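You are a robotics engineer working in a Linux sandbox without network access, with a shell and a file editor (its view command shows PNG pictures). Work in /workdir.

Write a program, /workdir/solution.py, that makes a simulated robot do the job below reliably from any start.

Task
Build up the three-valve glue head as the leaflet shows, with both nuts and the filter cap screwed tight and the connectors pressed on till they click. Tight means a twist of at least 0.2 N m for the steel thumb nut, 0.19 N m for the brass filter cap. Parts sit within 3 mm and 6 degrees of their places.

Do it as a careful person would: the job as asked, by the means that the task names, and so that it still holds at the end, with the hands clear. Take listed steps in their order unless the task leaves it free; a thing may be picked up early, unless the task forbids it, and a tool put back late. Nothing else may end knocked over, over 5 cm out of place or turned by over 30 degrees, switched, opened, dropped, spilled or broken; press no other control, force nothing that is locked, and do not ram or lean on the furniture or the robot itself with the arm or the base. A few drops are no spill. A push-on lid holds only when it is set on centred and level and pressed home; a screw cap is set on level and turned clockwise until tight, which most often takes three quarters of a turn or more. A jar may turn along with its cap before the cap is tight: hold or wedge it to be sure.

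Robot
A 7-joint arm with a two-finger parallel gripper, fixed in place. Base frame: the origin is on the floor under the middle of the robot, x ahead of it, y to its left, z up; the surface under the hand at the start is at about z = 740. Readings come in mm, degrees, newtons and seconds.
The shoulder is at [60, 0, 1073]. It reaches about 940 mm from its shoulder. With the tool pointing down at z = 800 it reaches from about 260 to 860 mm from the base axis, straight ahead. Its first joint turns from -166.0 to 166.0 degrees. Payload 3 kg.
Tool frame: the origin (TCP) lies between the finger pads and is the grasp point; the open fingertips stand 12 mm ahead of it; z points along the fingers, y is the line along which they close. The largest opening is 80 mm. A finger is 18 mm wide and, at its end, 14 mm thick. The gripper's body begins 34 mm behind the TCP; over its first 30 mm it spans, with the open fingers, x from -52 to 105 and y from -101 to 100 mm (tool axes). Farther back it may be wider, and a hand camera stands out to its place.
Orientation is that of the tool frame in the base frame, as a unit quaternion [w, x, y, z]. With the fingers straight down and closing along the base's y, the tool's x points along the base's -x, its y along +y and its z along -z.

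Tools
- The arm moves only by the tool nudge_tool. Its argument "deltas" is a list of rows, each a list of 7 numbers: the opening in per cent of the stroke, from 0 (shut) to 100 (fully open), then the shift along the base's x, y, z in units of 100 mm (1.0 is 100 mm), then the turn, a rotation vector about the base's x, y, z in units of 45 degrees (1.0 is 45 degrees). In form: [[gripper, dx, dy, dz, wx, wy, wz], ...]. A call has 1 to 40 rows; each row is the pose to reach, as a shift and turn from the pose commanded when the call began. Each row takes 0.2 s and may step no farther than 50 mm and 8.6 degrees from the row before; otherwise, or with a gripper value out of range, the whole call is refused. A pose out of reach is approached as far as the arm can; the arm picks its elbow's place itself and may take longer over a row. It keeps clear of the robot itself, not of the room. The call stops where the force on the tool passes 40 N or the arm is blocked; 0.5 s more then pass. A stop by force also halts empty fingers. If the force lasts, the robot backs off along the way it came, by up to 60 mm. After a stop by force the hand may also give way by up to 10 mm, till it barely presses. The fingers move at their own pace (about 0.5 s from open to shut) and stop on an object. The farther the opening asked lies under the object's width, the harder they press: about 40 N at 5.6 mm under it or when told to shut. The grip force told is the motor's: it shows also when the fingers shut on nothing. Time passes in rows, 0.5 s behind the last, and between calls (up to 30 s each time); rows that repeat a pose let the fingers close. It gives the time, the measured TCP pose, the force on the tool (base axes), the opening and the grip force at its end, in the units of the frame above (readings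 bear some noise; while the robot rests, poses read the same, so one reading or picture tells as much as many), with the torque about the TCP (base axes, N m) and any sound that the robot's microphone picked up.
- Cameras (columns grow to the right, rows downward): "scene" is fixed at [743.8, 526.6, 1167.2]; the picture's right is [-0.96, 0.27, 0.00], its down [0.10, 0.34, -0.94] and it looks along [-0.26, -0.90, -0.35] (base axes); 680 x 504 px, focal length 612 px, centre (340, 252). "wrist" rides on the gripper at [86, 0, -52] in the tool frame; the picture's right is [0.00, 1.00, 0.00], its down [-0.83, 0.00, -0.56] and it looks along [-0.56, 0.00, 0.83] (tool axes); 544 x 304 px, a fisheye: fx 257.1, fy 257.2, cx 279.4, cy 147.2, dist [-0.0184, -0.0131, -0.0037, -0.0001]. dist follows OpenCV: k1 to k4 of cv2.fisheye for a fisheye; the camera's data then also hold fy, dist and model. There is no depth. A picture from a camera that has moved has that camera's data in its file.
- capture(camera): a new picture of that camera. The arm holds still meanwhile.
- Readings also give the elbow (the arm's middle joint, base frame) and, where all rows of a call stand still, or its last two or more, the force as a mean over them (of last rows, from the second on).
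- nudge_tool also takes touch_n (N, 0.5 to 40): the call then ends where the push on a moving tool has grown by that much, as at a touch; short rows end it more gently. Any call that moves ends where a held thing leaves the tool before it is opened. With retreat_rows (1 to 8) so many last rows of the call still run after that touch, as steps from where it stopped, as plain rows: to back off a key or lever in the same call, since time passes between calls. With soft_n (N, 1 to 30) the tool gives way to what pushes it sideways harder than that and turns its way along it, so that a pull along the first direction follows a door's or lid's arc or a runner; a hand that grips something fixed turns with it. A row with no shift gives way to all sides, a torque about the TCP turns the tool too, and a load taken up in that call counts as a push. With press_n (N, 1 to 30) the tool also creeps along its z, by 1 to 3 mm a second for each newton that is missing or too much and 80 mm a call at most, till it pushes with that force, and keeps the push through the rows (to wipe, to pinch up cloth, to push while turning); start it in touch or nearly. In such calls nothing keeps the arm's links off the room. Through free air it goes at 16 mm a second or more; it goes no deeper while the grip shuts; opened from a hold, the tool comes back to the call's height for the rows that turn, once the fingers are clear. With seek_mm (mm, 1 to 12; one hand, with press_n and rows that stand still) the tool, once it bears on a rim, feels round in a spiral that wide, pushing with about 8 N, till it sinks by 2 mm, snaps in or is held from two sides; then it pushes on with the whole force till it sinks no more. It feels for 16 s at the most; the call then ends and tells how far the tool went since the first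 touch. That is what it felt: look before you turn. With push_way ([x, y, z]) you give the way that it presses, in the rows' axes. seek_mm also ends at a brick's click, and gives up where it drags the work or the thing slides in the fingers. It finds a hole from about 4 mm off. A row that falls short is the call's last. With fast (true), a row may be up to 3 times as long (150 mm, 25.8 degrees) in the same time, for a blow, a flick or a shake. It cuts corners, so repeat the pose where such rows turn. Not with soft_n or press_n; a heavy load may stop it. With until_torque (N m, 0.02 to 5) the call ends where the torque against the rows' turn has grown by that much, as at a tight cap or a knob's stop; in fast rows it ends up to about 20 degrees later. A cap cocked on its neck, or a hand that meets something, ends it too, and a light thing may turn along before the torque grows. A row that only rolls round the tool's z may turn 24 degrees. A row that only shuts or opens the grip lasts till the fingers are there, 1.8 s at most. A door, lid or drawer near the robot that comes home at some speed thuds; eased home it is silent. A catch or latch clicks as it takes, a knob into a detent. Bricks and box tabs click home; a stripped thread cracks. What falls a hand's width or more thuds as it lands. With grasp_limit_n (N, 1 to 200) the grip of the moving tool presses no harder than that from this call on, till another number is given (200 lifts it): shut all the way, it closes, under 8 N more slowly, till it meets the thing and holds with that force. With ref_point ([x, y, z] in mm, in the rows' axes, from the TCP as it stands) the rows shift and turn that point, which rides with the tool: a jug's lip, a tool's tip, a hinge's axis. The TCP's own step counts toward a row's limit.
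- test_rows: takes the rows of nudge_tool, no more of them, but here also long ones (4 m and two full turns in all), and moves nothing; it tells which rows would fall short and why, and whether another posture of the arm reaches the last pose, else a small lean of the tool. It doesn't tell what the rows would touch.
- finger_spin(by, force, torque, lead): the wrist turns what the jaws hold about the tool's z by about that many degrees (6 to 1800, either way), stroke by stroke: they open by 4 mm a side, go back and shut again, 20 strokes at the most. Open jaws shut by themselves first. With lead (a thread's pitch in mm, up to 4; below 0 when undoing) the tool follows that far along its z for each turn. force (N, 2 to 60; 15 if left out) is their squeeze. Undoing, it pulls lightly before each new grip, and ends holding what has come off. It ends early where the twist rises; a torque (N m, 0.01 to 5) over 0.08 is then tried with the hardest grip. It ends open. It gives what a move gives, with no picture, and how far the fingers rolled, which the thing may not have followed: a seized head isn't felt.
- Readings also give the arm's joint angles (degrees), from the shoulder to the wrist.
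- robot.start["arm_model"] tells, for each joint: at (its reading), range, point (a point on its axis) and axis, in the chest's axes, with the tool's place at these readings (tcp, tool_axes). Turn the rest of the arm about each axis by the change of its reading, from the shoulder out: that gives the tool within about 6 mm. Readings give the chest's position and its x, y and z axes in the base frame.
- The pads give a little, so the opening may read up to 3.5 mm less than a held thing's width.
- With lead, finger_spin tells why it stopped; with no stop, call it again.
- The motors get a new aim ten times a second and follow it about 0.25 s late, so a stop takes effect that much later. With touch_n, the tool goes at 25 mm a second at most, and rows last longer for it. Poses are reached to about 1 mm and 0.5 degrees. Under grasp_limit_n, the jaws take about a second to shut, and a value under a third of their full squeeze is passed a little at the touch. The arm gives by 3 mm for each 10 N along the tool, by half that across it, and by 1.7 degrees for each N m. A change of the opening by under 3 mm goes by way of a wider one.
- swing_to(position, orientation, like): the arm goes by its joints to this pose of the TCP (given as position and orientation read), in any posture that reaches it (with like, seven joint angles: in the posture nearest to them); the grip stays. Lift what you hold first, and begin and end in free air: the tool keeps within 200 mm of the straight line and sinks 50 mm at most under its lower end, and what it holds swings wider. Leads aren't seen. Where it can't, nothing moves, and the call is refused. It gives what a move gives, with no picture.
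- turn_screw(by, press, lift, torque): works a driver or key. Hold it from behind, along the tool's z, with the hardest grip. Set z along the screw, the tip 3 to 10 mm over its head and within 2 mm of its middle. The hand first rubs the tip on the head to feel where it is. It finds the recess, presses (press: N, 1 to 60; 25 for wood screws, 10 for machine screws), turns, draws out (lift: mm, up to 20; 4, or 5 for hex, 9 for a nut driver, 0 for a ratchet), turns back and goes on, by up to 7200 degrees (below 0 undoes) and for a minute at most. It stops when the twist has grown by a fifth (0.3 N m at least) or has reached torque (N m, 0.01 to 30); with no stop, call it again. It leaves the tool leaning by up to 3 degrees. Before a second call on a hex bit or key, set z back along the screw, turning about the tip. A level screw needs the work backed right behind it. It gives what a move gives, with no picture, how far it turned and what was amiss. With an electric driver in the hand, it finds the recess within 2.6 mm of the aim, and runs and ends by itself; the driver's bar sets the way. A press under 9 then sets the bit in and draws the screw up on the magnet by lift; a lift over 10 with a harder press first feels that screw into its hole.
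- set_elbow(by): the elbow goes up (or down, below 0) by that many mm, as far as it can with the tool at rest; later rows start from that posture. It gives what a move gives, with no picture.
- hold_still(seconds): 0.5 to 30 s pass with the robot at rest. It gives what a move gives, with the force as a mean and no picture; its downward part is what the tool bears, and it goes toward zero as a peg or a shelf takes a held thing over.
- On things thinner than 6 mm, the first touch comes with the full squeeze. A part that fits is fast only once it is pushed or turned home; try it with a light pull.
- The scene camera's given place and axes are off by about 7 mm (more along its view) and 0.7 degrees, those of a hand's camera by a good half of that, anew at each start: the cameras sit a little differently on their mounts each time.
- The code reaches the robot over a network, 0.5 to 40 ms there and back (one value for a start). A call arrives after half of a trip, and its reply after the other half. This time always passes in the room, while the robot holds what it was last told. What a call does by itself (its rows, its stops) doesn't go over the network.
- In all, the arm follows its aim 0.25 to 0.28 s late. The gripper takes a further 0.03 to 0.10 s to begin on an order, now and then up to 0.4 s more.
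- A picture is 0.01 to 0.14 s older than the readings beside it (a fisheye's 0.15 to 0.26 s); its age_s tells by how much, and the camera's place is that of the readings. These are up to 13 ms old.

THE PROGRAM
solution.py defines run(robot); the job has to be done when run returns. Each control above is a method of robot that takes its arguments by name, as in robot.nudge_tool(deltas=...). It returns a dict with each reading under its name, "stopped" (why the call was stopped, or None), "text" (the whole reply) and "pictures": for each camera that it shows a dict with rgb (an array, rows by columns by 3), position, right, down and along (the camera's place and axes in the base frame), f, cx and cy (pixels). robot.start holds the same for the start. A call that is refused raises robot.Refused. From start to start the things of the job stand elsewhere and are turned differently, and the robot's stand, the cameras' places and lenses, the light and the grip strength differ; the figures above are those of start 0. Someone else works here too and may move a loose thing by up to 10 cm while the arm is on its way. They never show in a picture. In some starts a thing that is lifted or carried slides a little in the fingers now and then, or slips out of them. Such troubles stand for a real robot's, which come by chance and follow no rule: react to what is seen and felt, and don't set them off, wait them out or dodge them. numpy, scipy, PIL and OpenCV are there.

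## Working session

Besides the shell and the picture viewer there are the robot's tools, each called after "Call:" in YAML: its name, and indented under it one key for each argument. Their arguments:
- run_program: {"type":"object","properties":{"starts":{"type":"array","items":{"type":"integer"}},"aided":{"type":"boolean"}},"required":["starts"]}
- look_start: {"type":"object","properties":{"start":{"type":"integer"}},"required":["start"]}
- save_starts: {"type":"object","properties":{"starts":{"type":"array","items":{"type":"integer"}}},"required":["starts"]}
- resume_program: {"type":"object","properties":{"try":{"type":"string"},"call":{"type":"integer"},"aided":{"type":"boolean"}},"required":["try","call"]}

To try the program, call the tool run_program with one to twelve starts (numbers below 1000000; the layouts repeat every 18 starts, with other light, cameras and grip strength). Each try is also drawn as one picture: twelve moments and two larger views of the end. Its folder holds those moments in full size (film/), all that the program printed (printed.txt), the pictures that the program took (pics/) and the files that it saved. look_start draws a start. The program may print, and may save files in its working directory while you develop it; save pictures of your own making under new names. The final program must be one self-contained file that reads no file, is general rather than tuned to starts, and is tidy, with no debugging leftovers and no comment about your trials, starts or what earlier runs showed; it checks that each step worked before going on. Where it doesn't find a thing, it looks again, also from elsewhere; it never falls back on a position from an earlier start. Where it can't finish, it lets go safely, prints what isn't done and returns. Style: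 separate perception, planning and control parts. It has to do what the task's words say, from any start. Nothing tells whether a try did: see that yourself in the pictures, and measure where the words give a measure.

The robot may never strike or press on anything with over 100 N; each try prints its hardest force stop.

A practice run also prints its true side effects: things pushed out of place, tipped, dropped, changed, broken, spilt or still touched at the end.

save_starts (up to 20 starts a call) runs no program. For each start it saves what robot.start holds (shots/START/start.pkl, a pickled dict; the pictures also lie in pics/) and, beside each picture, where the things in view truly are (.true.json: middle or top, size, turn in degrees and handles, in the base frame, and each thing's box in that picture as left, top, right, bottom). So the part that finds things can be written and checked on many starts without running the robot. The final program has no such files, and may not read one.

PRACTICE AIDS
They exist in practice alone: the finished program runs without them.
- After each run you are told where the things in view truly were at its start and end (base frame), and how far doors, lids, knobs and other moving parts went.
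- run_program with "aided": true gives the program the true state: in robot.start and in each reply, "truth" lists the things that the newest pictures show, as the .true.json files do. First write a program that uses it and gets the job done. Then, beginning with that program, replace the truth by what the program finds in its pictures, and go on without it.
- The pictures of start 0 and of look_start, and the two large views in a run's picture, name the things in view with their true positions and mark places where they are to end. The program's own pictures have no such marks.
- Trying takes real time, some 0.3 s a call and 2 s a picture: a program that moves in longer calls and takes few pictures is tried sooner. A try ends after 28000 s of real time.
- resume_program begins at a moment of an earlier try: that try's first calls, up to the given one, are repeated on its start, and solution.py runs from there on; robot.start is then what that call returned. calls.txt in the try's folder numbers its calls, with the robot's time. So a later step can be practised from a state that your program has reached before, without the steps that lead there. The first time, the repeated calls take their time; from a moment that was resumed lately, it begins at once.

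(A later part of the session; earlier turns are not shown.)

View /workdir/view/wrists.png

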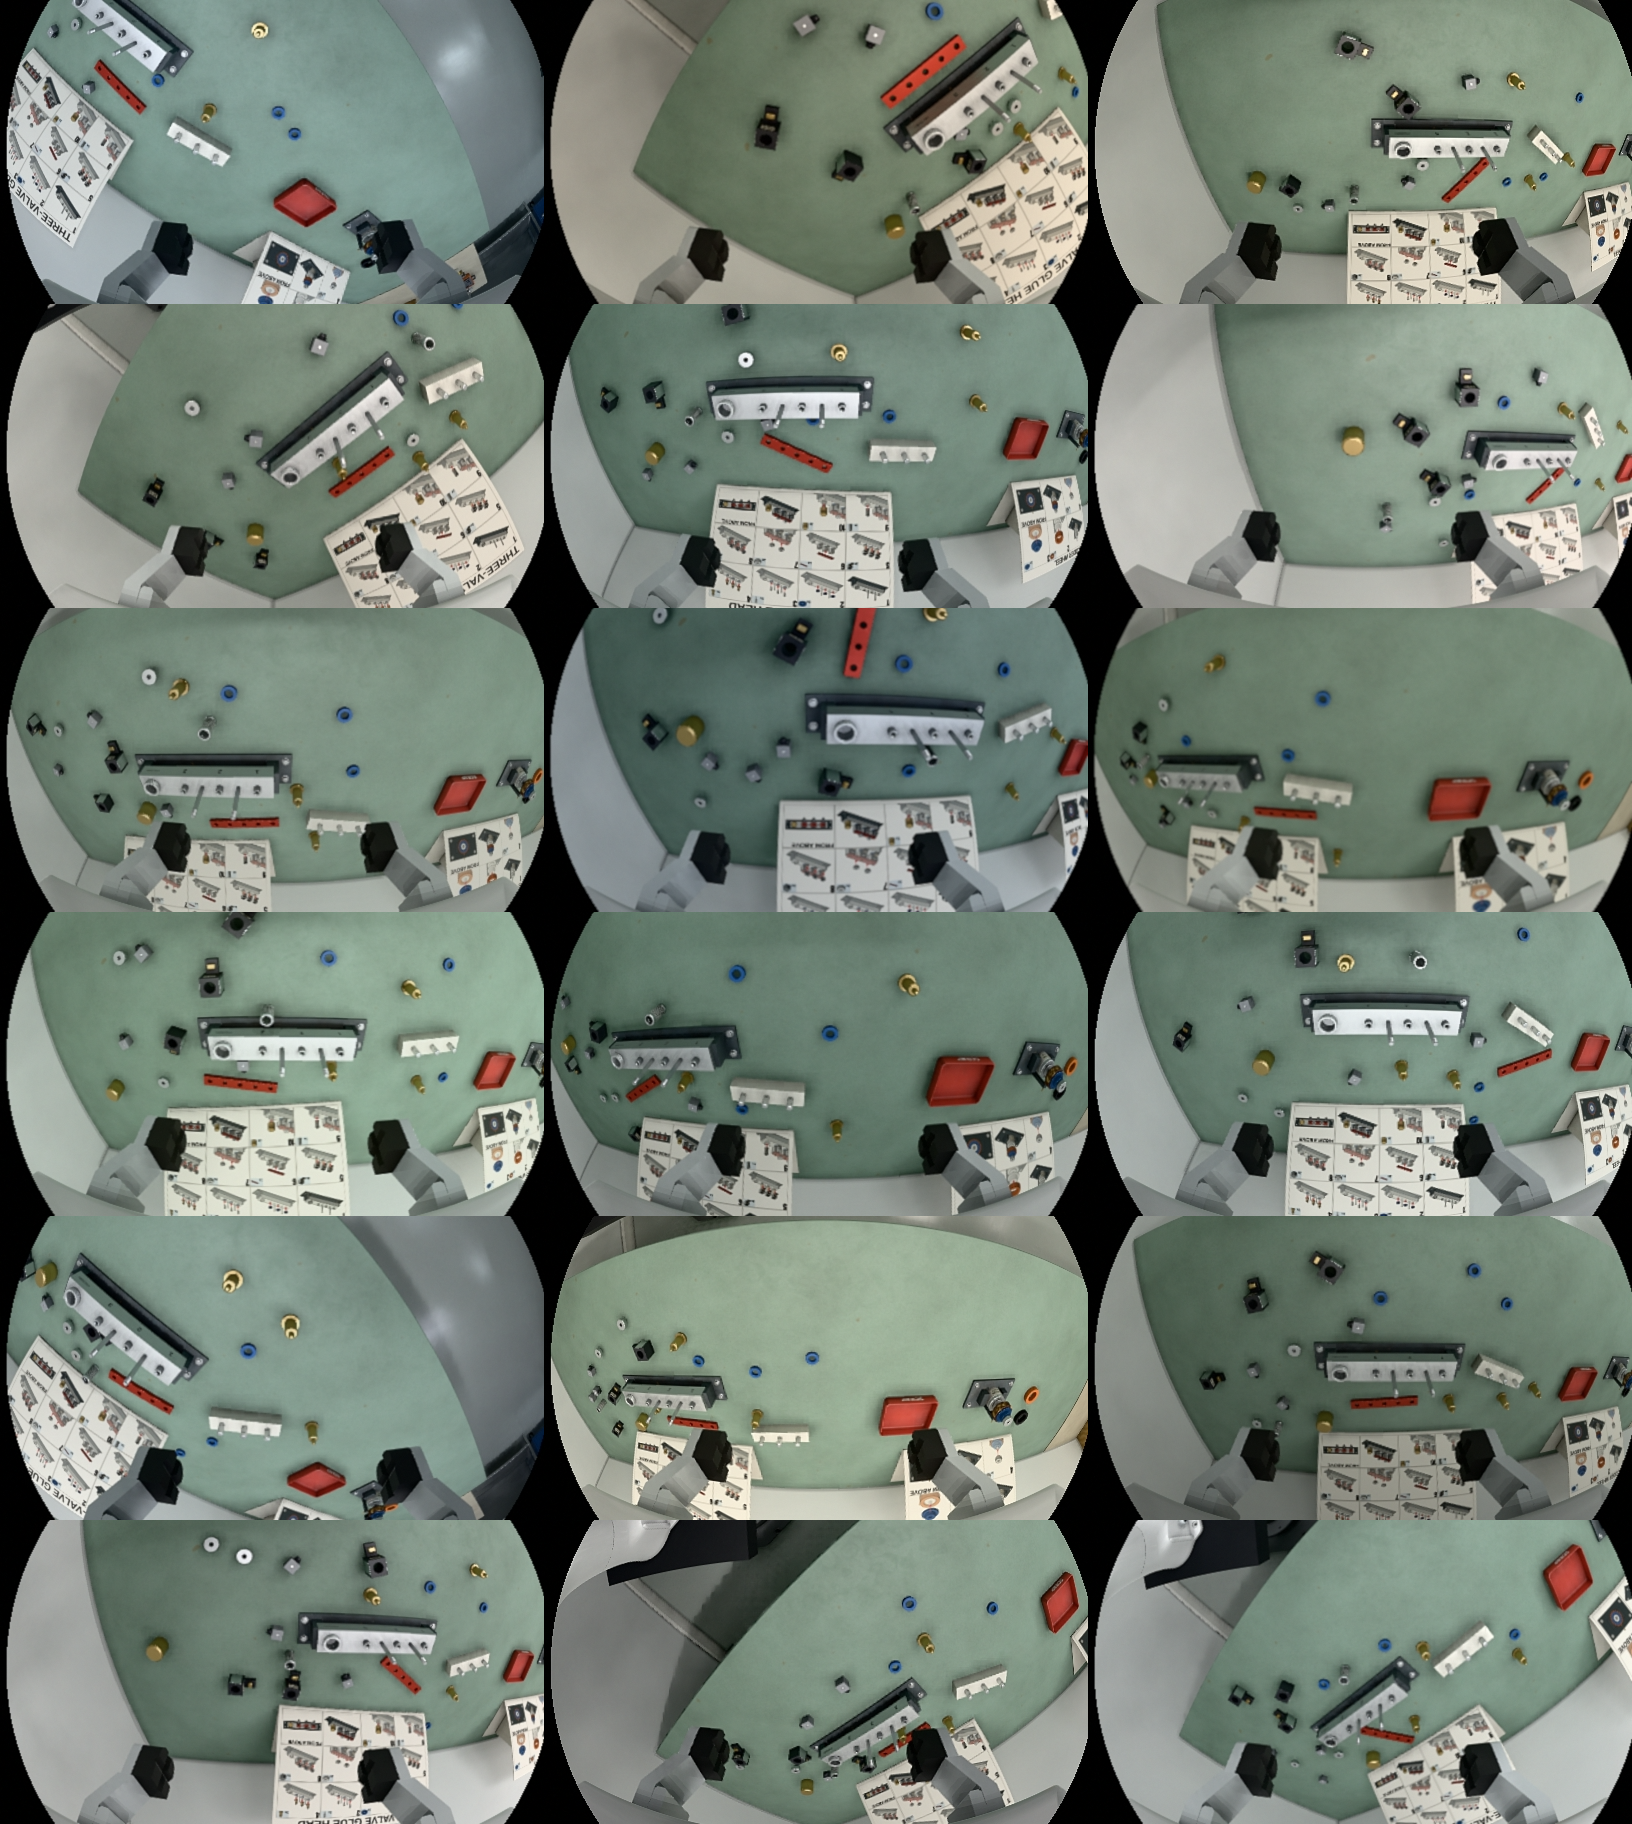

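```bash
cd /workdir; python3 -c "
import pickle,json,numpy as np,collections
for i in range(18):
    d=pickle.load(open(f'shots/{i}/start.pkl','rb'))
    m=d['arm_model']
    w=d['pictures']['wrist']
    print(i,m['point'][0],m['point'][1],m['at'],d['chest axes'][0],np.round(np.array(w['position'])-d['position'],1),w['along'],w['right'])
"

```

```text
0 [60.0, 0.0, 0.0] [60.0, 0.0, 0.0] [-5.7, -11.94, -1.92, 120.97, -0.42, 70.96, -7.45] [1.0, 0.0, 0.0] [-86.    0.   52.3] [ 5.622e-01 -3.000e-04 -8.271e-01] [-0.e+00  1.e+00 -4.e-04]
1 [60.0, 0.0, 0.0] [60.0, 0.0, 0.0] [28.05, -18.73, 0.31, 141.99, 0.11, 56.74, 28.28] [1.0, 0.0, 0.0] [-86.8   0.5  52.4] [ 0.5614  0.001  -0.8276] [-9.e-04  1.e+00  6.e-04]
2 [60.0, 0.0, 0.0] [60.0, 0.0, 0.0] [-10.69, -38.47, -2.64, 143.9, -1.71, 74.55, -12.32] [1.0, 0.0004, 0.0] [-86.7  -0.8  52.4] [ 0.5634 -0.0009 -0.8262] [-6.0e-04  1.0e+00 -1.5e-03]
3 [60.0, 0.0, 0.0] [60.0, 0.0, 0.0] [59.71, -3.6, 1.51, 121.5, 0.11, 62.11, 61.15] [1.0, 0.0, 0.0] [-85.8   0.3  52.4] [ 5.627e-01 -4.000e-04 -8.267e-01] [1.4e-03 1.0e+00 5.0e-04]
4 [60.0, 0.0, 0.0] [60.0, 0.0, 0.0] [16.23, -15.69, 0.89, 126.29, 0.26, 69.39, 16.99] [1.0, 0.0, 0.0] [-86.4   0.5  52.2] [ 5.616e-01  1.000e-04 -8.275e-01] [-6.e-04  1.e+00 -2.e-04]
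5 [60.0, 0.0, 0.0] [60.0, 0.0, 0.0] [12.32, -27.35, -45.23, 134.48, -20.71, 66.98, -21.12] [1.0, 0.0004, 0.0] [-87.3  -0.6  52.6] [ 5.618e-01  8.000e-04 -8.272e-01] [-1.1e-03  1.0e+00  2.0e-04]
6 [60.0, 0.0, 0.0] [60.0, 0.0, 0.0] [32.75, -27.1, 0.02, 147.0, 0.0, 60.12, 32.74] [1.0, 0.0004, 0.0] [-86.5   0.3  52.3] [ 0.561   0.001  -0.8279] [-2.1e-03  1.0e+00 -3.0e-04]
7 [60.0, 0.0, 0.0] [60.0, 0.0, 0.0] [-4.88, -16.06, -1.89, 137.8, -0.61, 58.28, -6.4] [1.0, 0.0004, 0.0] [-87.   -0.1  52.5] [ 0.5636  0.0017 -0.8261] [-0.0013  1.      0.0012]
8 [60.0, 0.0, 0.0] [60.0, 0.0, 0.0] [45.17, -19.47, 0.07, 135.91, 0.02, 63.57, 45.22] [1.0, 0.0, 0.0] [-86.8   0.   52.3] [ 5.617e-01 -5.000e-04 -8.274e-01] [-4.e-04  1.e+00 -9.e-04]
9 [60.0, 0.0, 0.0] [60.0, 0.0, 0.0] [-1.42, -30.78, -2.12, 143.96, -1.18, 66.81, -2.81] [1.0, 0.0004, 0.0] [-86.2  -0.2  52.4] [ 0.563   0.001  -0.8264] [-2.2e-03  1.0e+00 -4.0e-04]
10 [60.0, 0.0, 0.0] [60.0, 0.0, 0.0] [36.04, -8.38, 0.03, 130.28, 0.0, 58.1, 36.04] [1.0, 0.0004, 0.0] [-86.    0.6  52.5] [ 0.5619  0.0011 -0.8273] [-1.2e-03  1.0e+00  5.0e-04]
11 [60.0, 0.0, 0.0] [60.0, 0.0, 0.0] [-11.05, -18.17, -8.15, 129.89, -2.73, 68.12, -17.79] [1.0, 0.0004, 0.0] [-86.1   0.2  52.4] [ 5.622e-01 -7.000e-04 -8.270e-01] [-3.e-04  1.e+00 -1.e-03]
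12 [60.0, 0.0, 0.0] [60.0, 0.0, 0.0] [-15.44, -32.36, -1.1, 151.97, -0.67, 60.4, -16.02] [1.0, 0.0, 0.0] [-86.   -0.2  52.6] [ 5.623e-01 -2.000e-04 -8.269e-01] [-0.001  1.    -0.001]
13 [60.0, 0.0, 0.0] [60.0, 0.0, 0.0] [58.78, -4.94, 1.65, 118.63, 0.15, 66.3, 60.36] [1.0, 0.0, 0.0] [-86.7   0.3  52.6] [ 0.5627  0.0022 -0.8267] [-0.0014  1.      0.0017]
14 [60.0, 0.0, 0.0] [60.0, 0.0, 0.0] [-8.97, -40.39, -2.33, 146.08, -1.57, 74.29, -10.32] [1.0, 0.0, 0.0] [-87.    0.6  52.8] [ 5.630e-01  3.000e-04 -8.265e-01] [0.0012 1.     0.0011]
15 [60.0, 0.0, 0.0] [60.0, 0.0, 0.0] [-8.27, -20.28, -18.52, 126.26, -6.61, 73.15, -23.79] [1.0, 0.0, 0.0] [-87.1  -0.2  52.7] [ 0.5636  0.0018 -0.8261] [-5.0e-04  1.0e+00  1.7e-03]
16 [60.0, 0.0, 0.0] [60.0, 0.0, 0.0] [69.96, -36.03, 0.73, 147.94, 0.47, 68.09, 70.38] [1.0, 0.0, 0.0] [-86.5   0.5  52.7] [ 0.5613  0.0011 -0.8276] [-4.0e-04  1.0e+00  1.1e-03]
17 [60.0, 0.0, 0.0] [60.0, 0.0, 0.0] [73.21, -22.32, 1.84, 129.75, 0.73, 72.55, 74.69] [1.0, 0.0, 0.0] [-86.9   0.   52.5] [ 5.632e-01  2.000e-04 -8.263e-01] [7.e-04 1.e+00 6.e-04]
```

```bash
mkdir -p /workdir/dev && cd /workdir && cat > dev/base.py <<'EOF'
import numpy as np, cv2, json, pickle, time, os
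from scipy.spatial.transform import Rotation as Rot
DOWN=np.diag([-1.,1.,-1.])
def rz(d): return Rot.from_euler('z',d,degrees=True).as_matrix()
def ry(d): return Rot.from_euler('y',d,degrees=True).as_matrix()
def rx(d): return Rot.from_euler('x',d,degrees=True).as_matrix()
def q2m(q): return Rot.from_quat([q[1],q[2],q[3],q[0]]).as_matrix()
CAM_P=np.array([86.,0,-52.])
CAM_R=np.array([[0,1,0],[-.827,0,-.562],[-.562,0,.827]]).T
class Arm:
    def __init__(s,robot):
        s.r=robot; s.last=robot.start; s.grip=100.; s.n=0; s.log=[]
    @property
    def p(s): return np.array(s.last['position'],float)
    @property
    def R(s): return q2m(s.last['orientation'])
    def rows(s,p,R,step=40,astep=8):
        d=np.asarray(p,float)-s.p; w=Rot.from_matrix(R@s.R.T).as_rotvec(degrees=True)
        n=int(max(1,np.ceil(np.linalg.norm(d)/step),np.ceil(np.linalg.norm(w)/astep)))
        return [[s.grip,*(d*k/n/100),*(w*k/n/45)] for k in range(1,n+1)]
    def go(s,p,R=None,step=40,astep=8,hold=0,**kw):
        if R is None: R=s.R
        rows=s.rows(p,R,step,astep)
        rows+= [rows[-1]]*hold
        s.last=s.r.nudge_tool(deltas=[[float(x) for x in r] for r in rows[:40]],**kw)
        if s.last['stopped']: print('STOP',s.last['stopped'])
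        return s.last
    def setgrip(s,g,n=1,**kw):
        s.grip=float(g)
        s.last=s.r.nudge_tool(deltas=[[s.grip,0,0,0,0,0,0]]*n,**kw); return s.last
    def shot(s,name,cam='wrist'):
        o=s.r.capture(camera=cam)
        pic=o['pictures'][cam]
        rec=dict(pic=dict(pic),p=s.p,R=s.R,truth=o.get('truth'),width=s.last['width'],joints=s.last['joint angles'])
        pickle.dump(rec,open(f'{name}.pkl','wb'))
        cv2.imwrite(f'{name}.png',pic['rgb'][:,:,::-1])
        return o
    def lookat(s,target,dist,yaw,pitch):
        # camera looks at the target; pitch = camera axis's angle from straight down
        R=rz(yaw)@ry(34.2-pitch)@DOWN
        ax=R@CAM_R[:,2]
        p=np.asarray(target,float)-ax*dist-R@CAM_P
        return p,R
EOF
cat > solution.py <<'EOF'
import sys,os,time
sys.path.insert(0,'/workdir/dev')
from base import *
def run(robot):
    print(os.getcwd(), os.listdir('.'))
    a=Arm(robot)
    print(robot.start.keys())
    t=time.time()
    o=a.go([420,-250,1000],rz(-50)@DOWN)
    print(time.time()-t,o.keys(),o['text'],type(o['pictures']),o['pictures'].keys())
    t=time.time()
    o=a.shot('a0')
    print(time.time()-t,o.keys(),o['text'])
    print(o.get('truth'))
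    for i,(tg,d,y,pt) in enumerate([([500,-400,790],250,-50,0),([500,-400,790],200,-50,34),([200,-550,750],200,-70,10),([350,-400,750],200,-50,10),([690,-560,860],300,-50,45)]):
        o=a.go(*a.lookat(tg,d,y,pt)); print(o['text'])
        o=a.shot(f'b{i}')
        print([(x['name'],x.get('centre')) for x in o['truth']])
EOF
```

```text
(no output)
```

Call:
run_program:
  starts: [0]
  aided: true

```text
start 0: the program ran to its end; ended at 12 s after 12 calls; force stops 0; side effects: none; picture: runs/003_start0/film.png
truly, at the start (base frame, mm): small blue seal middle [692.0, -70.0, 744.0], turned 132.0 degrees; plunger needle middle [780.0, -203.0, 769.0], turned -127.0 degrees; core tube middle [529.0, -101.0, 766.0], turned 118.0 degrees; black valve coil middle [258.0, -564.0, 757.0], turned 138.0 degrees; small blue seal middle [612.0, -310.0, 744.0], turned -180.0 degrees; plunger needle middle [752.0, -239.0, 769.0], turned -127.0 degrees; core tube middle [684.0, -208.0, 766.0], turned 31.0 degrees; black valve coil middle [283.0, -696.0, 757.0], turned 52.0 degrees; small blue seal middle [742.0, -37.0, 744.0], turned 156.0 degrees; plunger needle middle [725.0, -274.0, 769.0], turned -127.0 degrees; core tube middle [422.0, -202.0, 766.0], turned -174.0 degrees; black valve coil middle [100.0, -513.0, 757.0], turned 112.0 degrees; red clamp bar middle [615.0, -411.0, 745.0], turned -141.0 degrees; short filter screen middle [409.0, -290.0, 763.0], turned -26.0 degrees; grey connector middle [443.0, -589.0, 752.0], turned 120.0 degrees; grey connector middle [207.0, -543.0, 752.0], turned -24.0 degrees
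truly, at the end (base frame, mm): small blue seal middle [692.0, -70.0, 744.0], turned 132.0 degrees; plunger needle middle [780.0, -203.0, 769.0], turned -127.0 degrees; core tube middle [529.0, -101.0, 766.0], turned 118.0 degrees; black valve coil middle [258.0, -564.0, 757.0], turned 138.0 degrees; small blue seal middle [612.0, -310.0, 744.0], turned -180.0 degrees; plunger needle middle [752.0, -239.0, 769.0], turned -127.0 degrees; core tube middle [684.0, -208.0, 766.0], turned 31.0 degrees; black valve coil middle [283.0, -696.0, 757.0], turned 52.0 degrees; small blue seal middle [742.0, -37.0, 744.0], turned 156.0 degrees; plunger needle middle [725.0, -274.0, 769.0], turned -127.0 degrees; core tube middle [422.0, -202.0, 766.0], turned -174.0 degrees; black valve coil middle [100.0, -513.0, 757.0], turned 112.0 degrees; red clamp bar middle [615.0, -411.0, 745.0], turned -141.0 degrees; short filter screen middle [409.0, -290.0, 763.0], turned -26.0 degrees; grey connector middle [443.0, -589.0, 752.0], turned 120.0 degrees; grey connector middle [207.0, -543.0, 752.0], turned -24.0 degrees
 ('black valve coil', [100.0, -513.0, 757.0]), ('red clamp bar', [615.0, -411.0, 745.0]), ('short filter screen', [409.0, -290.0, 763.0]), ('grey connector', [443.0, -589.0, 752.0]), ('grey connector', [207.0, -543.0, 752.0])]
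t: 9.7
position: [364.4, -417.4, 863.3]
orientation: [-0.189, 0.414, 0.886, 0.085]
wrist_force: [-0.3, -1.3, 0.2]
torque: [0.02, -0.03, 0.0]
width: 80.0
finger_force: 0.0
joint angles: [-33.0, 26.4, -21.5, 114.6, 8.0, 65.0, -9.3]
elbow: [218.3, -139.7, 1319.8]
joints allow a turn about the tool's z of: [160.0, -210.0]
chest position: [-0.1, -0.1, 1073.1]
chest axes: [[1.0, 0.0, 0.0], [0.0, 1.0, 0.0001], [0.0, -0.0001, 1.0]]
[('small blue seal', [692.0, -70.0, 744.0]), ('plunger needle', [780.0, -203.0, 769.0]), ('core tube', [529.0, -101.0, 766.0]), ('black valve coil', [258.0, -564.0, 757.0]), ('small blue seal', [612.0, -310.0, 744.0]), ('plunger needle', [752.0, -239.0, 769.0]), ('core tube', [684.0, -208.0, 766.0]), ('black valve coil', [283.0, -696.0, 757.0]), ('small blue seal', [742.0, -37.0, 744.0]), ('plunger needle', [725.0, -274.0, 769.0]), ('core tube', [422.0, -202.0, 766.0]), ('black valve coil', [100.0, -513.0, 757.0]), ('red clamp bar', [615.0, -411.0, 745.0]), ('short filter screen', [409.0, -290.0, 763.0]), ('grey connector', [443.0, -589.0, 752.0]), ('grey connector', [207.0, -543.0, 752.0])]
t: 12.0
position: [618.6, -475.1, 1034.6]
orientation: [0.084, 0.42, 0.903, -0.039]
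wrist_force: [-0.3, 1.3, -0.7]
torque: [-0.05, -0.02, -0.01]
width: 80.0
finger_force: 0.0
joint angles: [-25.4, 30.4, -18.4, 85.6, 9.1, 55.0, 4.8]
elbow: [254.5, -120.3, 1305.7]
joints allow a turn about the tool's z of: [130.0, -230.0]
chest position: [-0.1, 0.1, 1073.1]
chest axes: [[1.0, 0.0001, 0.0001], [-0.0001, 1.0, -0.0001], [-0.0001, 0.0001, 1.0]]
[('small blue seal', [692.0, -70.0, 744.0]), ('plunger needle', [780.0, -203.0, 769.0]), ('core tube', [529.0, -101.0, 766.0]), ('black valve coil', [258.0, -564.0, 757.0]), ('small blue seal', [612.0, -310.0, 744.0]), ('plunger needle', [752.0, -239.0, 769.0]), ('core tube', [684.0, -208.0, 766.0]), ('black valve coil', [283.0, -696.0, 757.0]), ('small blue seal', [742.0, -37.0, 744.0]), ('plunger needle', [725.0, -274.0, 769.0]), ('core tube', [422.0, -202.0, 766.0]), ('black valve coil', [100.0, -513.0, 757.0]), ('red clamp bar', [615.0, -411.0, 745.0]), ('short filter screen', [409.0, -290.0, 763.0]), ('grey connector', [443.0, -589.0, 752.0]), ('grey connector', [207.0, -543.0, 752.0])]
```

```bash
cd /workdir; ls -R runs/003_start0 | head -60; head -c 2500 runs/003_start0/printed.txt; cat runs/003_start0/calls.txt | cut -c1-200
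```

```text
runs/003_start0:
a0.pkl
a0.png
b0.pkl
b0.png
b1.pkl
b1.png
b2.pkl
b2.png
b3.pkl
b3.png
b4.pkl
b4.png
calls.txt
film
film.png
pics
printed.txt
solution.py

runs/003_start0/film:
00_0s.png
01_0s.png
02_6s.png
03_6s.png
04_6s.png
05_6s.png
06_12s.png
07_12s.png
08_12s.png
09_12s.png
10_12s.png
11_12s.png

runs/003_start0/pics:
000_scene.json
000_scene.png
000_wrist.json
000_wrist.png
002_wrist.json
002_wrist.png
004_wrist.json
004_wrist.png
007_wrist.json
007_wrist.png
009_wrist.json
009_wrist.png
011_wrist.json
011_wrist.png
014_wrist.json
014_wrist.png
/workdir/runs/003_start0 ['.link', 'solution.py', 'printed.txt', 'pics']
dict_keys(['stopped', 'text', 't', 'position', 'orientation', 'wrist_force', 'torque', 'width', 'finger_force', 'joint angles', 'elbow', 'chest position', 'chest axes', 'truth', 'pictures', 'arm_model'])
0.9556968212127686 dict_keys(['stopped', 'text', 't', 'position', 'orientation', 'wrist_force', 'torque', 'width', 'finger_force', 'joint angles', 'elbow', "joints allow a turn about the tool's z of", 'chest position', 'chest axes', 'truth', 'pictures']) t: 2.1
position: [420.2, -248.9, 998.7]
orientation: [0.001, 0.424, 0.906, 0.002]
wrist_force: [0.6, 0.2, -0.2]
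torque: [0.02, 0.03, 0.0]
width: 80.0
finger_force: 0.0
joint angles: [-22.1, -13.5, -12.6, 144.9, -3.6, 48.4, 18.2]
elbow: [57.0, -19.9, 1397.7]
joints allow a turn about the tool's z of: [100.0, -270.0]
chest position: [-0.1, 0.0, 1073.1]
chest axes: [[1.0, -0.0001, 0.0], [0.0001, 1.0, 0.0], [0.0, 0.0, 1.0]] <class 'dict'> dict_keys([])
1.3073809146881104 dict_keys(['stopped', 'text', 'taken', 'truth', 'pictures']) taken
[{'name': 'small blue seal', 'centre': [692.0, -70.0, 744.0], 'size': [26.0, 26.0, 8.0], 'yaw': 132.0, 'tilt': 0, 'foot_top_z': [740.0, 748.0]}, {'name': 'plunger needle', 'centre': [780.0, -203.0, 769.0], 'size': [12.0, 12.0, 50.0], 'yaw': -127.0, 'tilt': 0, 'foot_top_z': [744.0, 794.0]}, {'name': 'core tube', 'centre': [529.0, -101.0, 766.0], 'size': [28.0, 28.0, 51.0], 'yaw': 118.0, 'tilt': 0, 'foot_top_z': [740.0, 791.0]}, {'name': 'black valve coil', 'centre': [258.0, -564.0, 757.0], 'size': [34.0, 60.0, 34.0], 'yaw': 138.0, 'tilt': 0, 'foot_top_z': [740.0, 774.0]}, {'name': 'small blue seal', 'centre': [612.0, -310.0, 744.0], 'size': [26.0, 26.0, 8.0], 'yaw': -180.0, 'tilt': 0, 'foot_top_z': [740.0, 748.0]}, {'name': 'plunger needle', 'centre': [752.0, -239.0, 769.0], 'size': [12.0, 12.0, 50.0], 'yaw': -127.0, 'tilt': 0, 'foot_top_z': [744.0, 794.0]}, {'name': 'core tube', 'centre': [684.0, -208.0, 766.0], 'size': [28.0, 28.0, 51.0], 'yaw': 31.0, 'tilt': 0, 'foot_top_z': [740.0, 791.0]}, {'name': 'black valve coil', 'centre': [283.0, -696.0, 757.0], 'size': [34.0, 60.0, 34.0], 'yaw': 52.0, 'tilt': 0, 'foot_top_z': [740.0, 774.0]}, {'name': 'small blue seal', 'centre': [742.0, -37.0, 744.0], 'size': [26.0, 26.0, 8.0], 'yaw': 156.0, 'tilt': 0, 'foot_top_z': [740.0, 748.0]}, {'name': 'plunger needle', 'centre': [725.0, -274.0, 769.0], 'size': [12.0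, 12.0, 50.0], 'yaw': -127.0, 'tilt': 0, 'foot_top_z': [1 2.1 s nudge_tool
2 2.1 s capture
3 4.0 s nudge_tool
4 4.0 s capture
5 5.6 s nudge_tool
6 5.6 s capture
7 8.0 s nudge_tool
8 8.0 s capture
9 9.7 s nudge_tool
10 9.7 s capture
11 12.0 s nudge_tool
12 12.0 s capture
```

View /workdir/runs/003_start0/film.png

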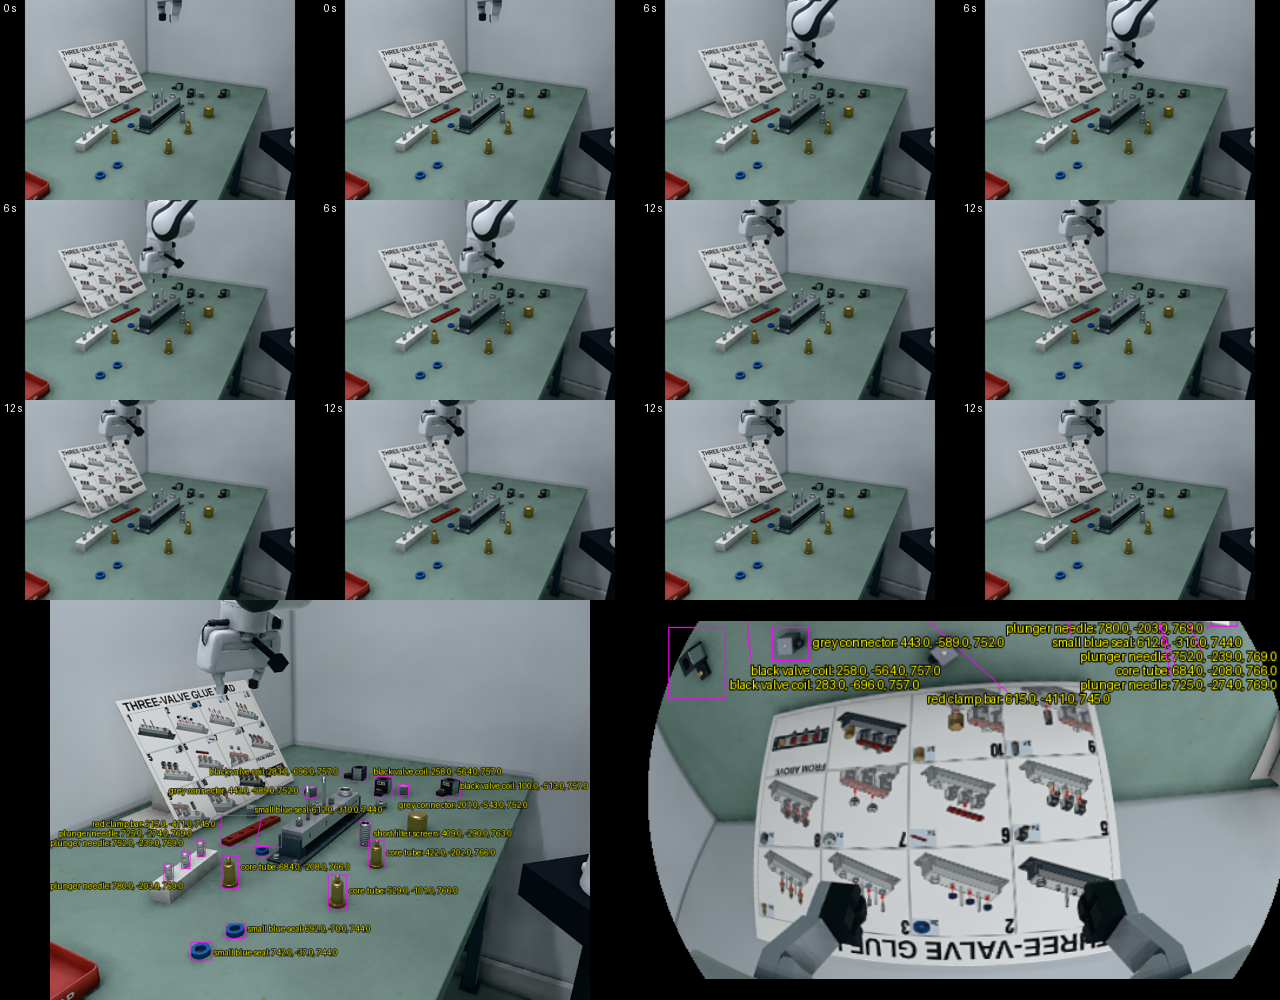

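```bash
cd /workdir; cat > dev/mont.py <<'EOF'
import sys,cv2,numpy as np
out=sys.argv[1]; cols=int(sys.argv[2]); sc=float(sys.argv[3])
ims=[cv2.imread(f) for f in sys.argv[4:]]
ims=[cv2.resize(i,None,fx=sc,fy=sc,interpolation=cv2.INTER_CUBIC) for i in ims]
h=max(i.shape[0] for i in ims); w=max(i.shape[1] for i in ims)
rows=(len(ims)+cols-1)//cols
m=np.zeros((rows*h,cols*w,3),np.uint8)
for k,i in enumerate(ims):
    m[k//cols*h:k//cols*h+i.shape[0],k%cols*w:k%cols*w+i.shape[1]]=i
    cv2.putText(m,sys.argv[4+k].split('/')[-1][:-4],(k%cols*w+3,k//cols*h+14),0,0.5,(0,255,255),1)
cv2.imwrite(out,m)
EOF
python3 dev/mont.py view/m.png 2 1.8 runs/003_start0/{a0,b0,b1,b2,b3,b4}.png
```

```text
(no output)
```

View /workdir/view/m.png

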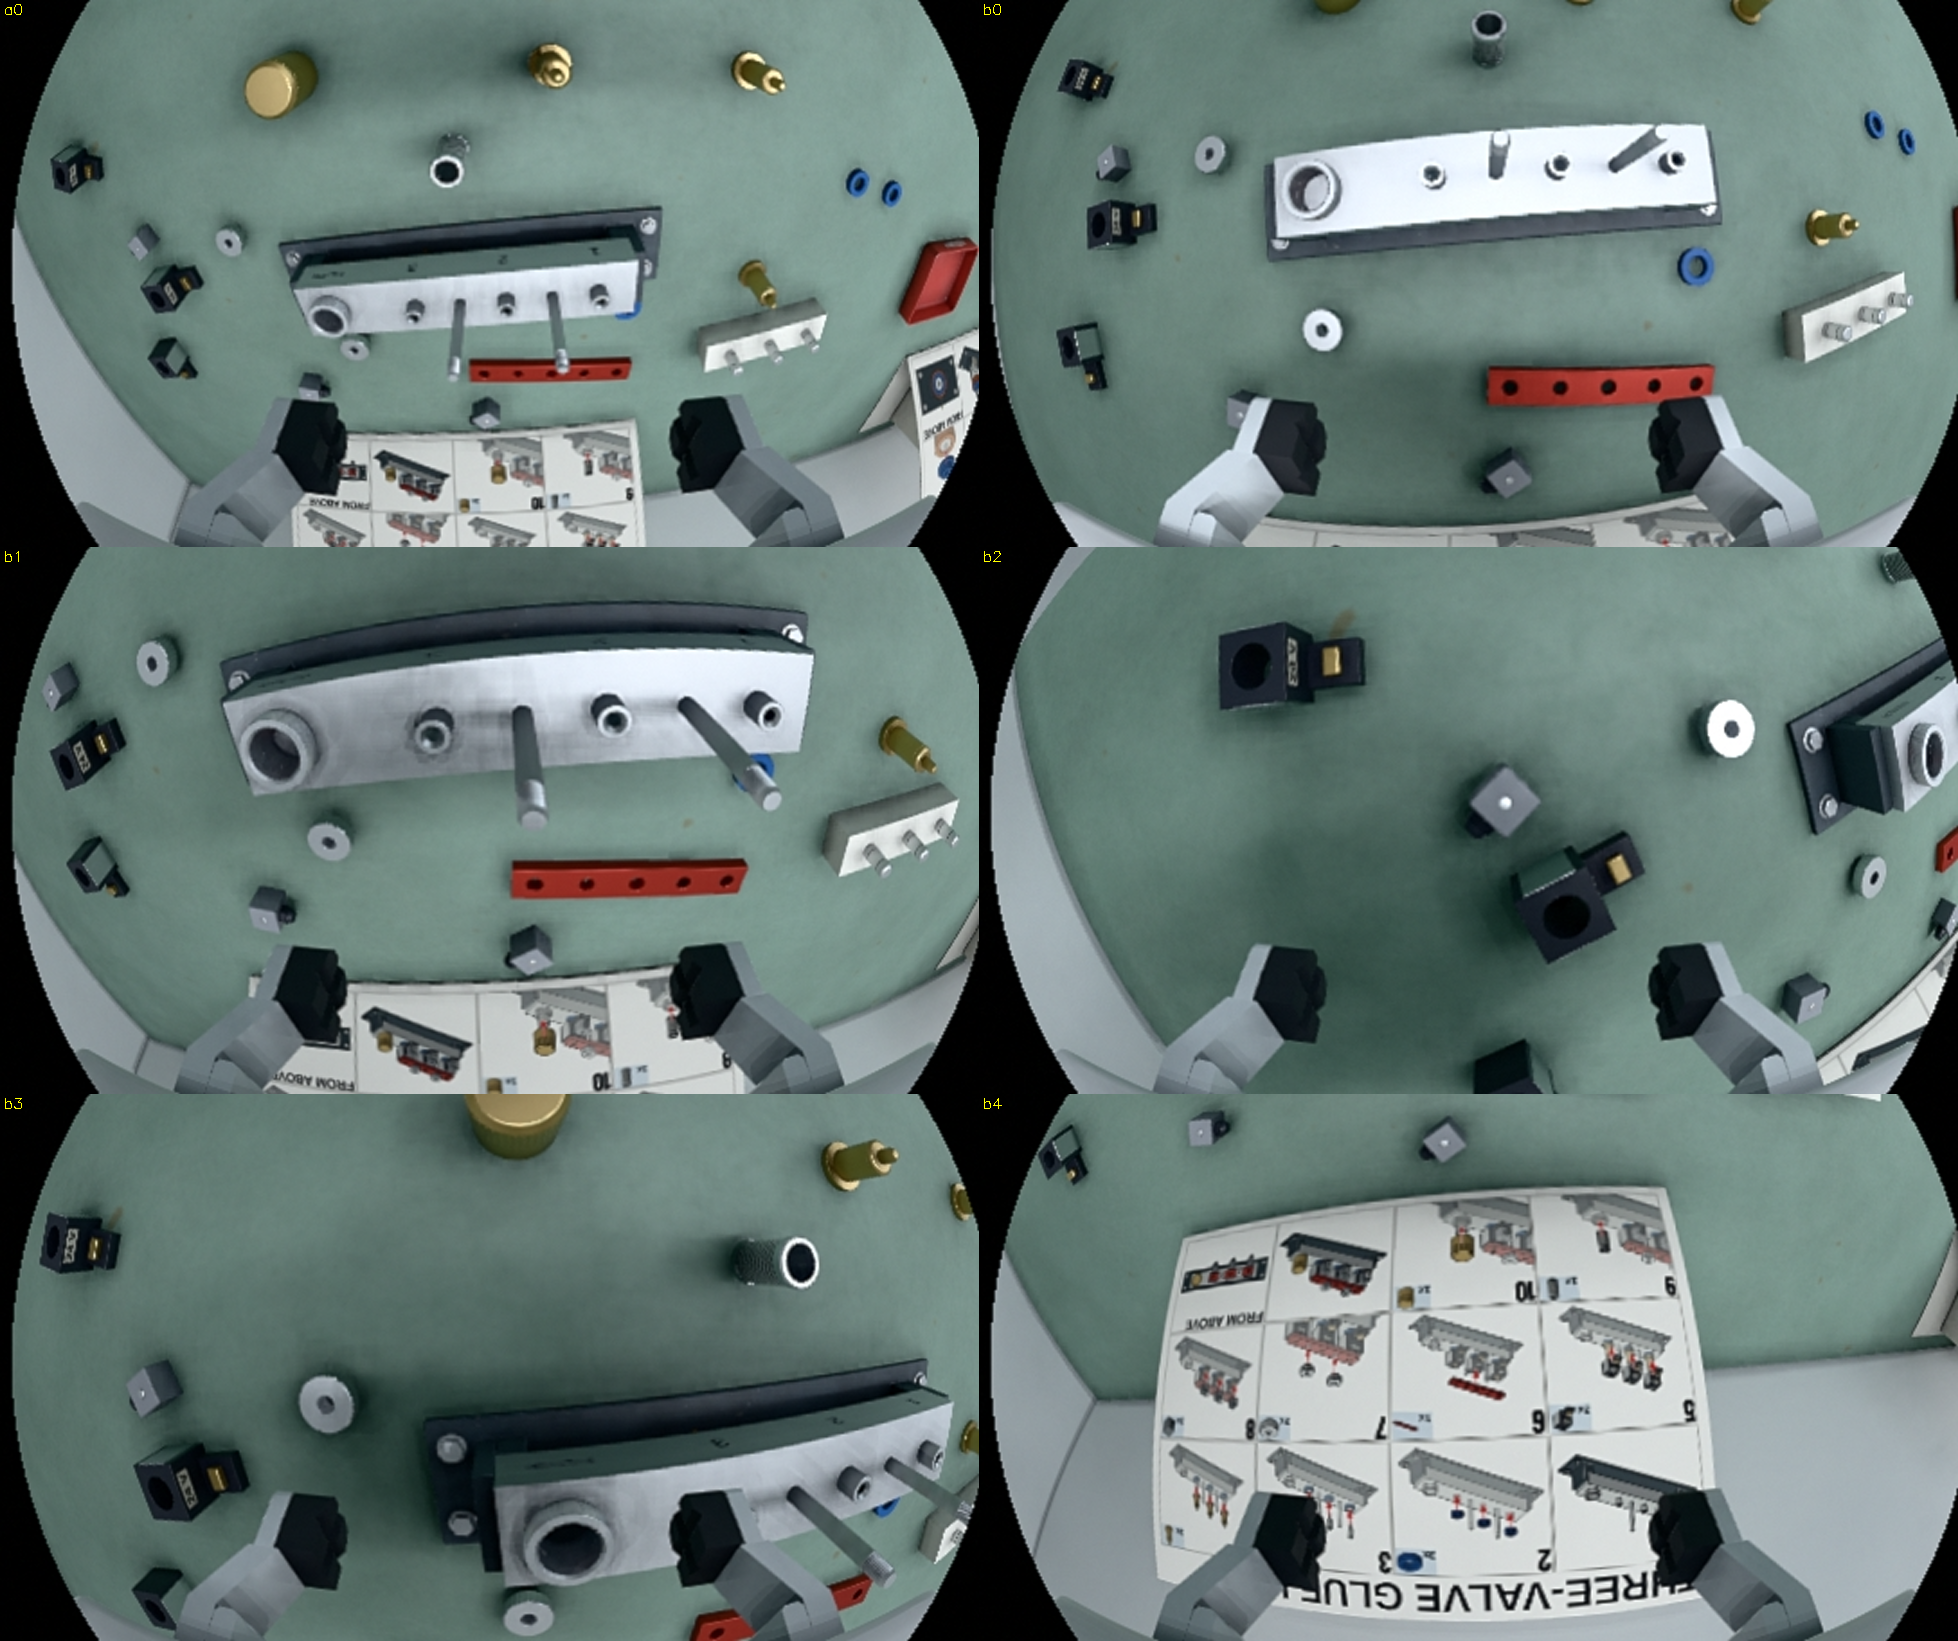

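```bash
cd /workdir; cat > dev/geo.py <<'EOF'
import numpy as np, pickle, cv2, json
from scipy.spatial.transform import Rotation as Rot
class Cam:
    def __init__(s,pic):
        s.o=np.array(pic['position'],float); s.R=np.array([pic['right'],pic['down'],pic['along']],float).T
        u,_,v=np.linalg.svd(s.R); s.R=u@v
        s.fx=pic['f']; s.fy=pic.get('fy',pic['f']); s.cx=pic['cx']; s.cy=pic['cy']
        s.k=np.array(pic['dist']) if pic.get('model')=='fisheye' else None
        s.rgb=pic.get('rgb')
    def proj(s,P):
        q=(np.asarray(P,float)-s.o)@s.R
        if s.k is None: return np.stack([s.fx*q[...,0]/q[...,2]+s.cx,s.fy*q[...,1]/q[...,2]+s.cy],-1)
        r=np.hypot(q[...,0],q[...,1])+1e-9; t=np.arctan2(r,q[...,2]); t2=t*t
        d=t*(1+t2*(s.k[0]+t2*(s.k[1]+t2*(s.k[2]+t2*s.k[3]))))/r
        return np.stack([s.fx*q[...,0]*d+s.cx,s.fy*q[...,1]*d+s.cy],-1)
    def ray(s,uv):
        uv=np.asarray(uv,float); x=(uv[...,0]-s.cx)/s.fx; y=(uv[...,1]-s.cy)/s.fy
        if s.k is None: d=np.stack([x,y,np.ones_like(x)],-1)
        else:
            r=np.hypot(x,y)+1e-9; t=r.copy()
            for _ in range(12):
                t2=t*t; t=r/(1+t2*(s.k[0]+t2*(s.k[1]+t2*(s.k[2]+t2*s.k[3]))))
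            d=np.stack([x/r*np.sin(t),y/r*np.sin(t),np.cos(t)],-1)
        d=d/np.linalg.norm(d,axis=-1,keepdims=True)
        return d@s.R.T
    def onz(s,uv,z):
        d=s.ray(uv); return s.o+d*((z-s.o[2])/d[...,2])[...,None]
def tri(cams,uvs):
    A=np.zeros((3,3));b=np.zeros(3)
    for c,uv in zip(cams,uvs):
        d=c.ray(uv);M=np.eye(3)-np.outer(d,d);A+=M;b+=M@c.o
    return np.linalg.solve(A,b)
def load(f): return pickle.load(open(f,'rb'))
def plane_view(c,o,ex,ey,w,h,res):
    u,v=np.meshgrid((np.arange(int(w/res))+.5)*res-w/2,(np.arange(int(h/res))+.5)*res-h/2)
    P=np.asarray(o)+u[...,None]*np.asarray(ex)+v[...,None]*np.asarray(ey)
    m=c.proj(P).astype(np.float32)
    return cv2.remap(c.rgb,m[...,0],m[...,1],cv2.INTER_CUBIC)
EOF
cd dev; python3 -c "
from geo import *
s=Cam(load('../shots/0/start.pkl')['pictures']['scene'])
w=Cam(load('../runs/003_start0/b4.pkl')['pic'])
f=lambda x,y:((x-979)/1.8,(y-1094)/1.8)
print(s.onz((307,228),742),s.onz((169,298),742))
print(tri([s,w],[(307,228),f(1183,1236)]),tri([s,w],[(169,298),f(1665,1188)]),tri([s,w],[(246,100.5),f(1157,1578)]))
"
```

```text
[ 460.70192343 -732.36690418  742.        ] [ 762.9315812  -435.46961648  742.        ]
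[ 463.20628883 -697.38314879  754.33269094] [ 758.36367028 -413.79553623  748.57162267] [ 562.57722013 -858.79851877 1002.26145877]
```

```bash
cd /workdir; cat > solution.py <<'EOF'
import sys,os,time
sys.path.insert(0,'/workdir/dev')
from base import *
def run(robot):
    a=Arm(robot)
    a.go([520,-380,1050],rz(-46)@DOWN)
    BL=np.array([760,-420,745.]);BR=np.array([462,-705,745.])
    ex=(BR-BL);n=np.array([ex[1],-ex[0],0]);n/=np.linalg.norm(n)
    if n[0]<0:n=-n
    up=n*180+np.array([0,0,255.])
    k=0
    for v,us in ((.68,(.25,.5,.75,.87)),(.42,(.87,.62,.37,.13)),(.17,(.13,.37,.62,.87))):
        for u in us:
            tg=BL+ex*u+up*v
            o=a.go(*a.lookat(tg,150,-46,55)); print(o['position'],o['wrist_force'])
            a.shot(f'L{k}');k+=1
EOF
```

```text
(no output)
```

Call:
run_program:
  starts: [0]

```text
start 0: the program ran to its end; ended at 19 s after 25 calls; force stops 0; side effects: none; picture: runs/004_start0/film.png
truly, at the start (base frame, mm): small blue seal middle [692.0, -70.0, 744.0], turned 132.0 degrees; plunger needle middle [780.0, -203.0, 769.0], turned -127.0 degrees; core tube middle [529.0, -101.0, 766.0], turned 118.0 degrees; black valve coil middle [258.0, -564.0, 757.0], turned 138.0 degrees; small blue seal middle [612.0, -310.0, 744.0], turned -180.0 degrees; plunger needle middle [752.0, -239.0, 769.0], turned -127.0 degrees; core tube middle [684.0, -208.0, 766.0], turned 31.0 degrees; black valve coil middle [283.0, -696.0, 757.0], turned 52.0 degrees; small blue seal middle [742.0, -37.0, 744.0], turned 156.0 degrees; plunger needle middle [725.0, -274.0, 769.0], turned -127.0 degrees; core tube middle [422.0, -202.0, 766.0], turned -174.0 degrees; black valve coil middle [100.0, -513.0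, 757.0], turned 112.0 degrees; red clamp bar middle [615.0, -411.0, 745.0], turned -141.0 degrees; short filter screen middle [409.0, -290.0, 763.0], turned -26.0 degrees; grey connector middle [443.0, -589.0, 752.0], turned 120.0 degrees; grey connector middle [207.0, -543.0, 752.0], turned -24.0 degrees
truly, at the end (base frame, mm): small blue seal middle [692.0, -70.0, 744.0], turned 132.0 degrees; plunger needle middle [780.0, -203.0, 769.0], turned -127.0 degrees; core tube middle [529.0, -101.0, 766.0], turned 118.0 degrees; black valve coil middle [258.0, -564.0, 757.0], turned 138.0 degrees; small blue seal middle [612.0, -310.0, 744.0], turned -180.0 degrees; plunger needle middle [752.0, -239.0, 769.0], turned -127.0 degrees; core tube middle [684.0, -208.0, 766.0], turned 31.0 degrees; black valve coil middle [283.0, -696.0, 757.0], turned 52.0 degrees; small blue seal middle [742.0, -37.0, 744.0], turned 156.0 degrees; plunger needle middle [725.0, -274.0, 769.0], turned -127.0 degrees; core tube middle [422.0, -202.0, 766.0], turned -174.0 degrees; black valve coil middle [100.0, -513.0, 757.0], turned 112.0 degrees; red clamp bar middle [615.0, -411.0, 745.0], turned -141.0 degrees; short filter screen middle [409.0, -290.0, 763.0], turned -26.0 degrees; grey connector middle [443.0, -589.0, 752.0], turned 120.0 degrees; grey connector middle [207.0, -543.0, 752.0], turned -24.0 degrees
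[729.0, -546.7, 991.3] [0.8, -1.2, 0.1]
[716.2, -566.2, 990.0] [0.3, -0.6, 0.0]
[669.7, -618.4, 992.2] [-0.3, 0.2, 0.8]
[655.8, -632.2, 990.9] [-0.2, -0.5, 0.7]
[538.5, -707.5, 919.3] [-0.2, 0.6, 0.1]
[608.0, -630.9, 921.6] [-0.3, -0.3, -0.4]
[684.3, -563.6, 919.7] [-0.1, -0.2, -0.8]
[755.1, -494.8, 918.3] [-0.9, 0.1, 0.3]
[726.1, -460.8, 855.6] [-0.2, -0.3, -0.1]
[655.2, -531.5, 856.8] [0.5, -0.3, 0.3]
[579.1, -601.5, 856.3] [-0.5, 0.2, -0.5]
[503.7, -670.7, 856.4] [0.5, 0.4, -0.5]
```

```bash
cd /workdir/dev; python3 -c "
from geo import *
ims=[]
for k in (7,6,5,4,8,9,10,11):
    r=load(f'../runs/004_start0/L{k}.pkl')['pic']['rgb'][::-1,::-1,::-1]
    ims.append(cv2.resize(r[40:290,130:400],None,fx=2.4,fy=2.4,interpolation=cv2.INTER_CUBIC))
cv2.imwrite('../view/m.png',np.vstack([np.hstack(ims[:3]),np.hstack([ims[3],ims[4],ims[5]]),np.hstack([ims[6],ims[7],ims[7]*0])]))
ims=[]
for k in (0,1,2,3):
    r=load(f'../runs/004_start0/L{k}.pkl')['pic']['rgb'][::-1,::-1,::-1]
    ims.append(cv2.resize(r,None,fx=1.8,fy=1.8,interpolation=cv2.INTER_CUBIC))
cv2.imwrite('../view/m2.png',np.vstack([np.hstack(ims[:2]),np.hstack(ims[2:])]))
"
```

```text
(no output)
```

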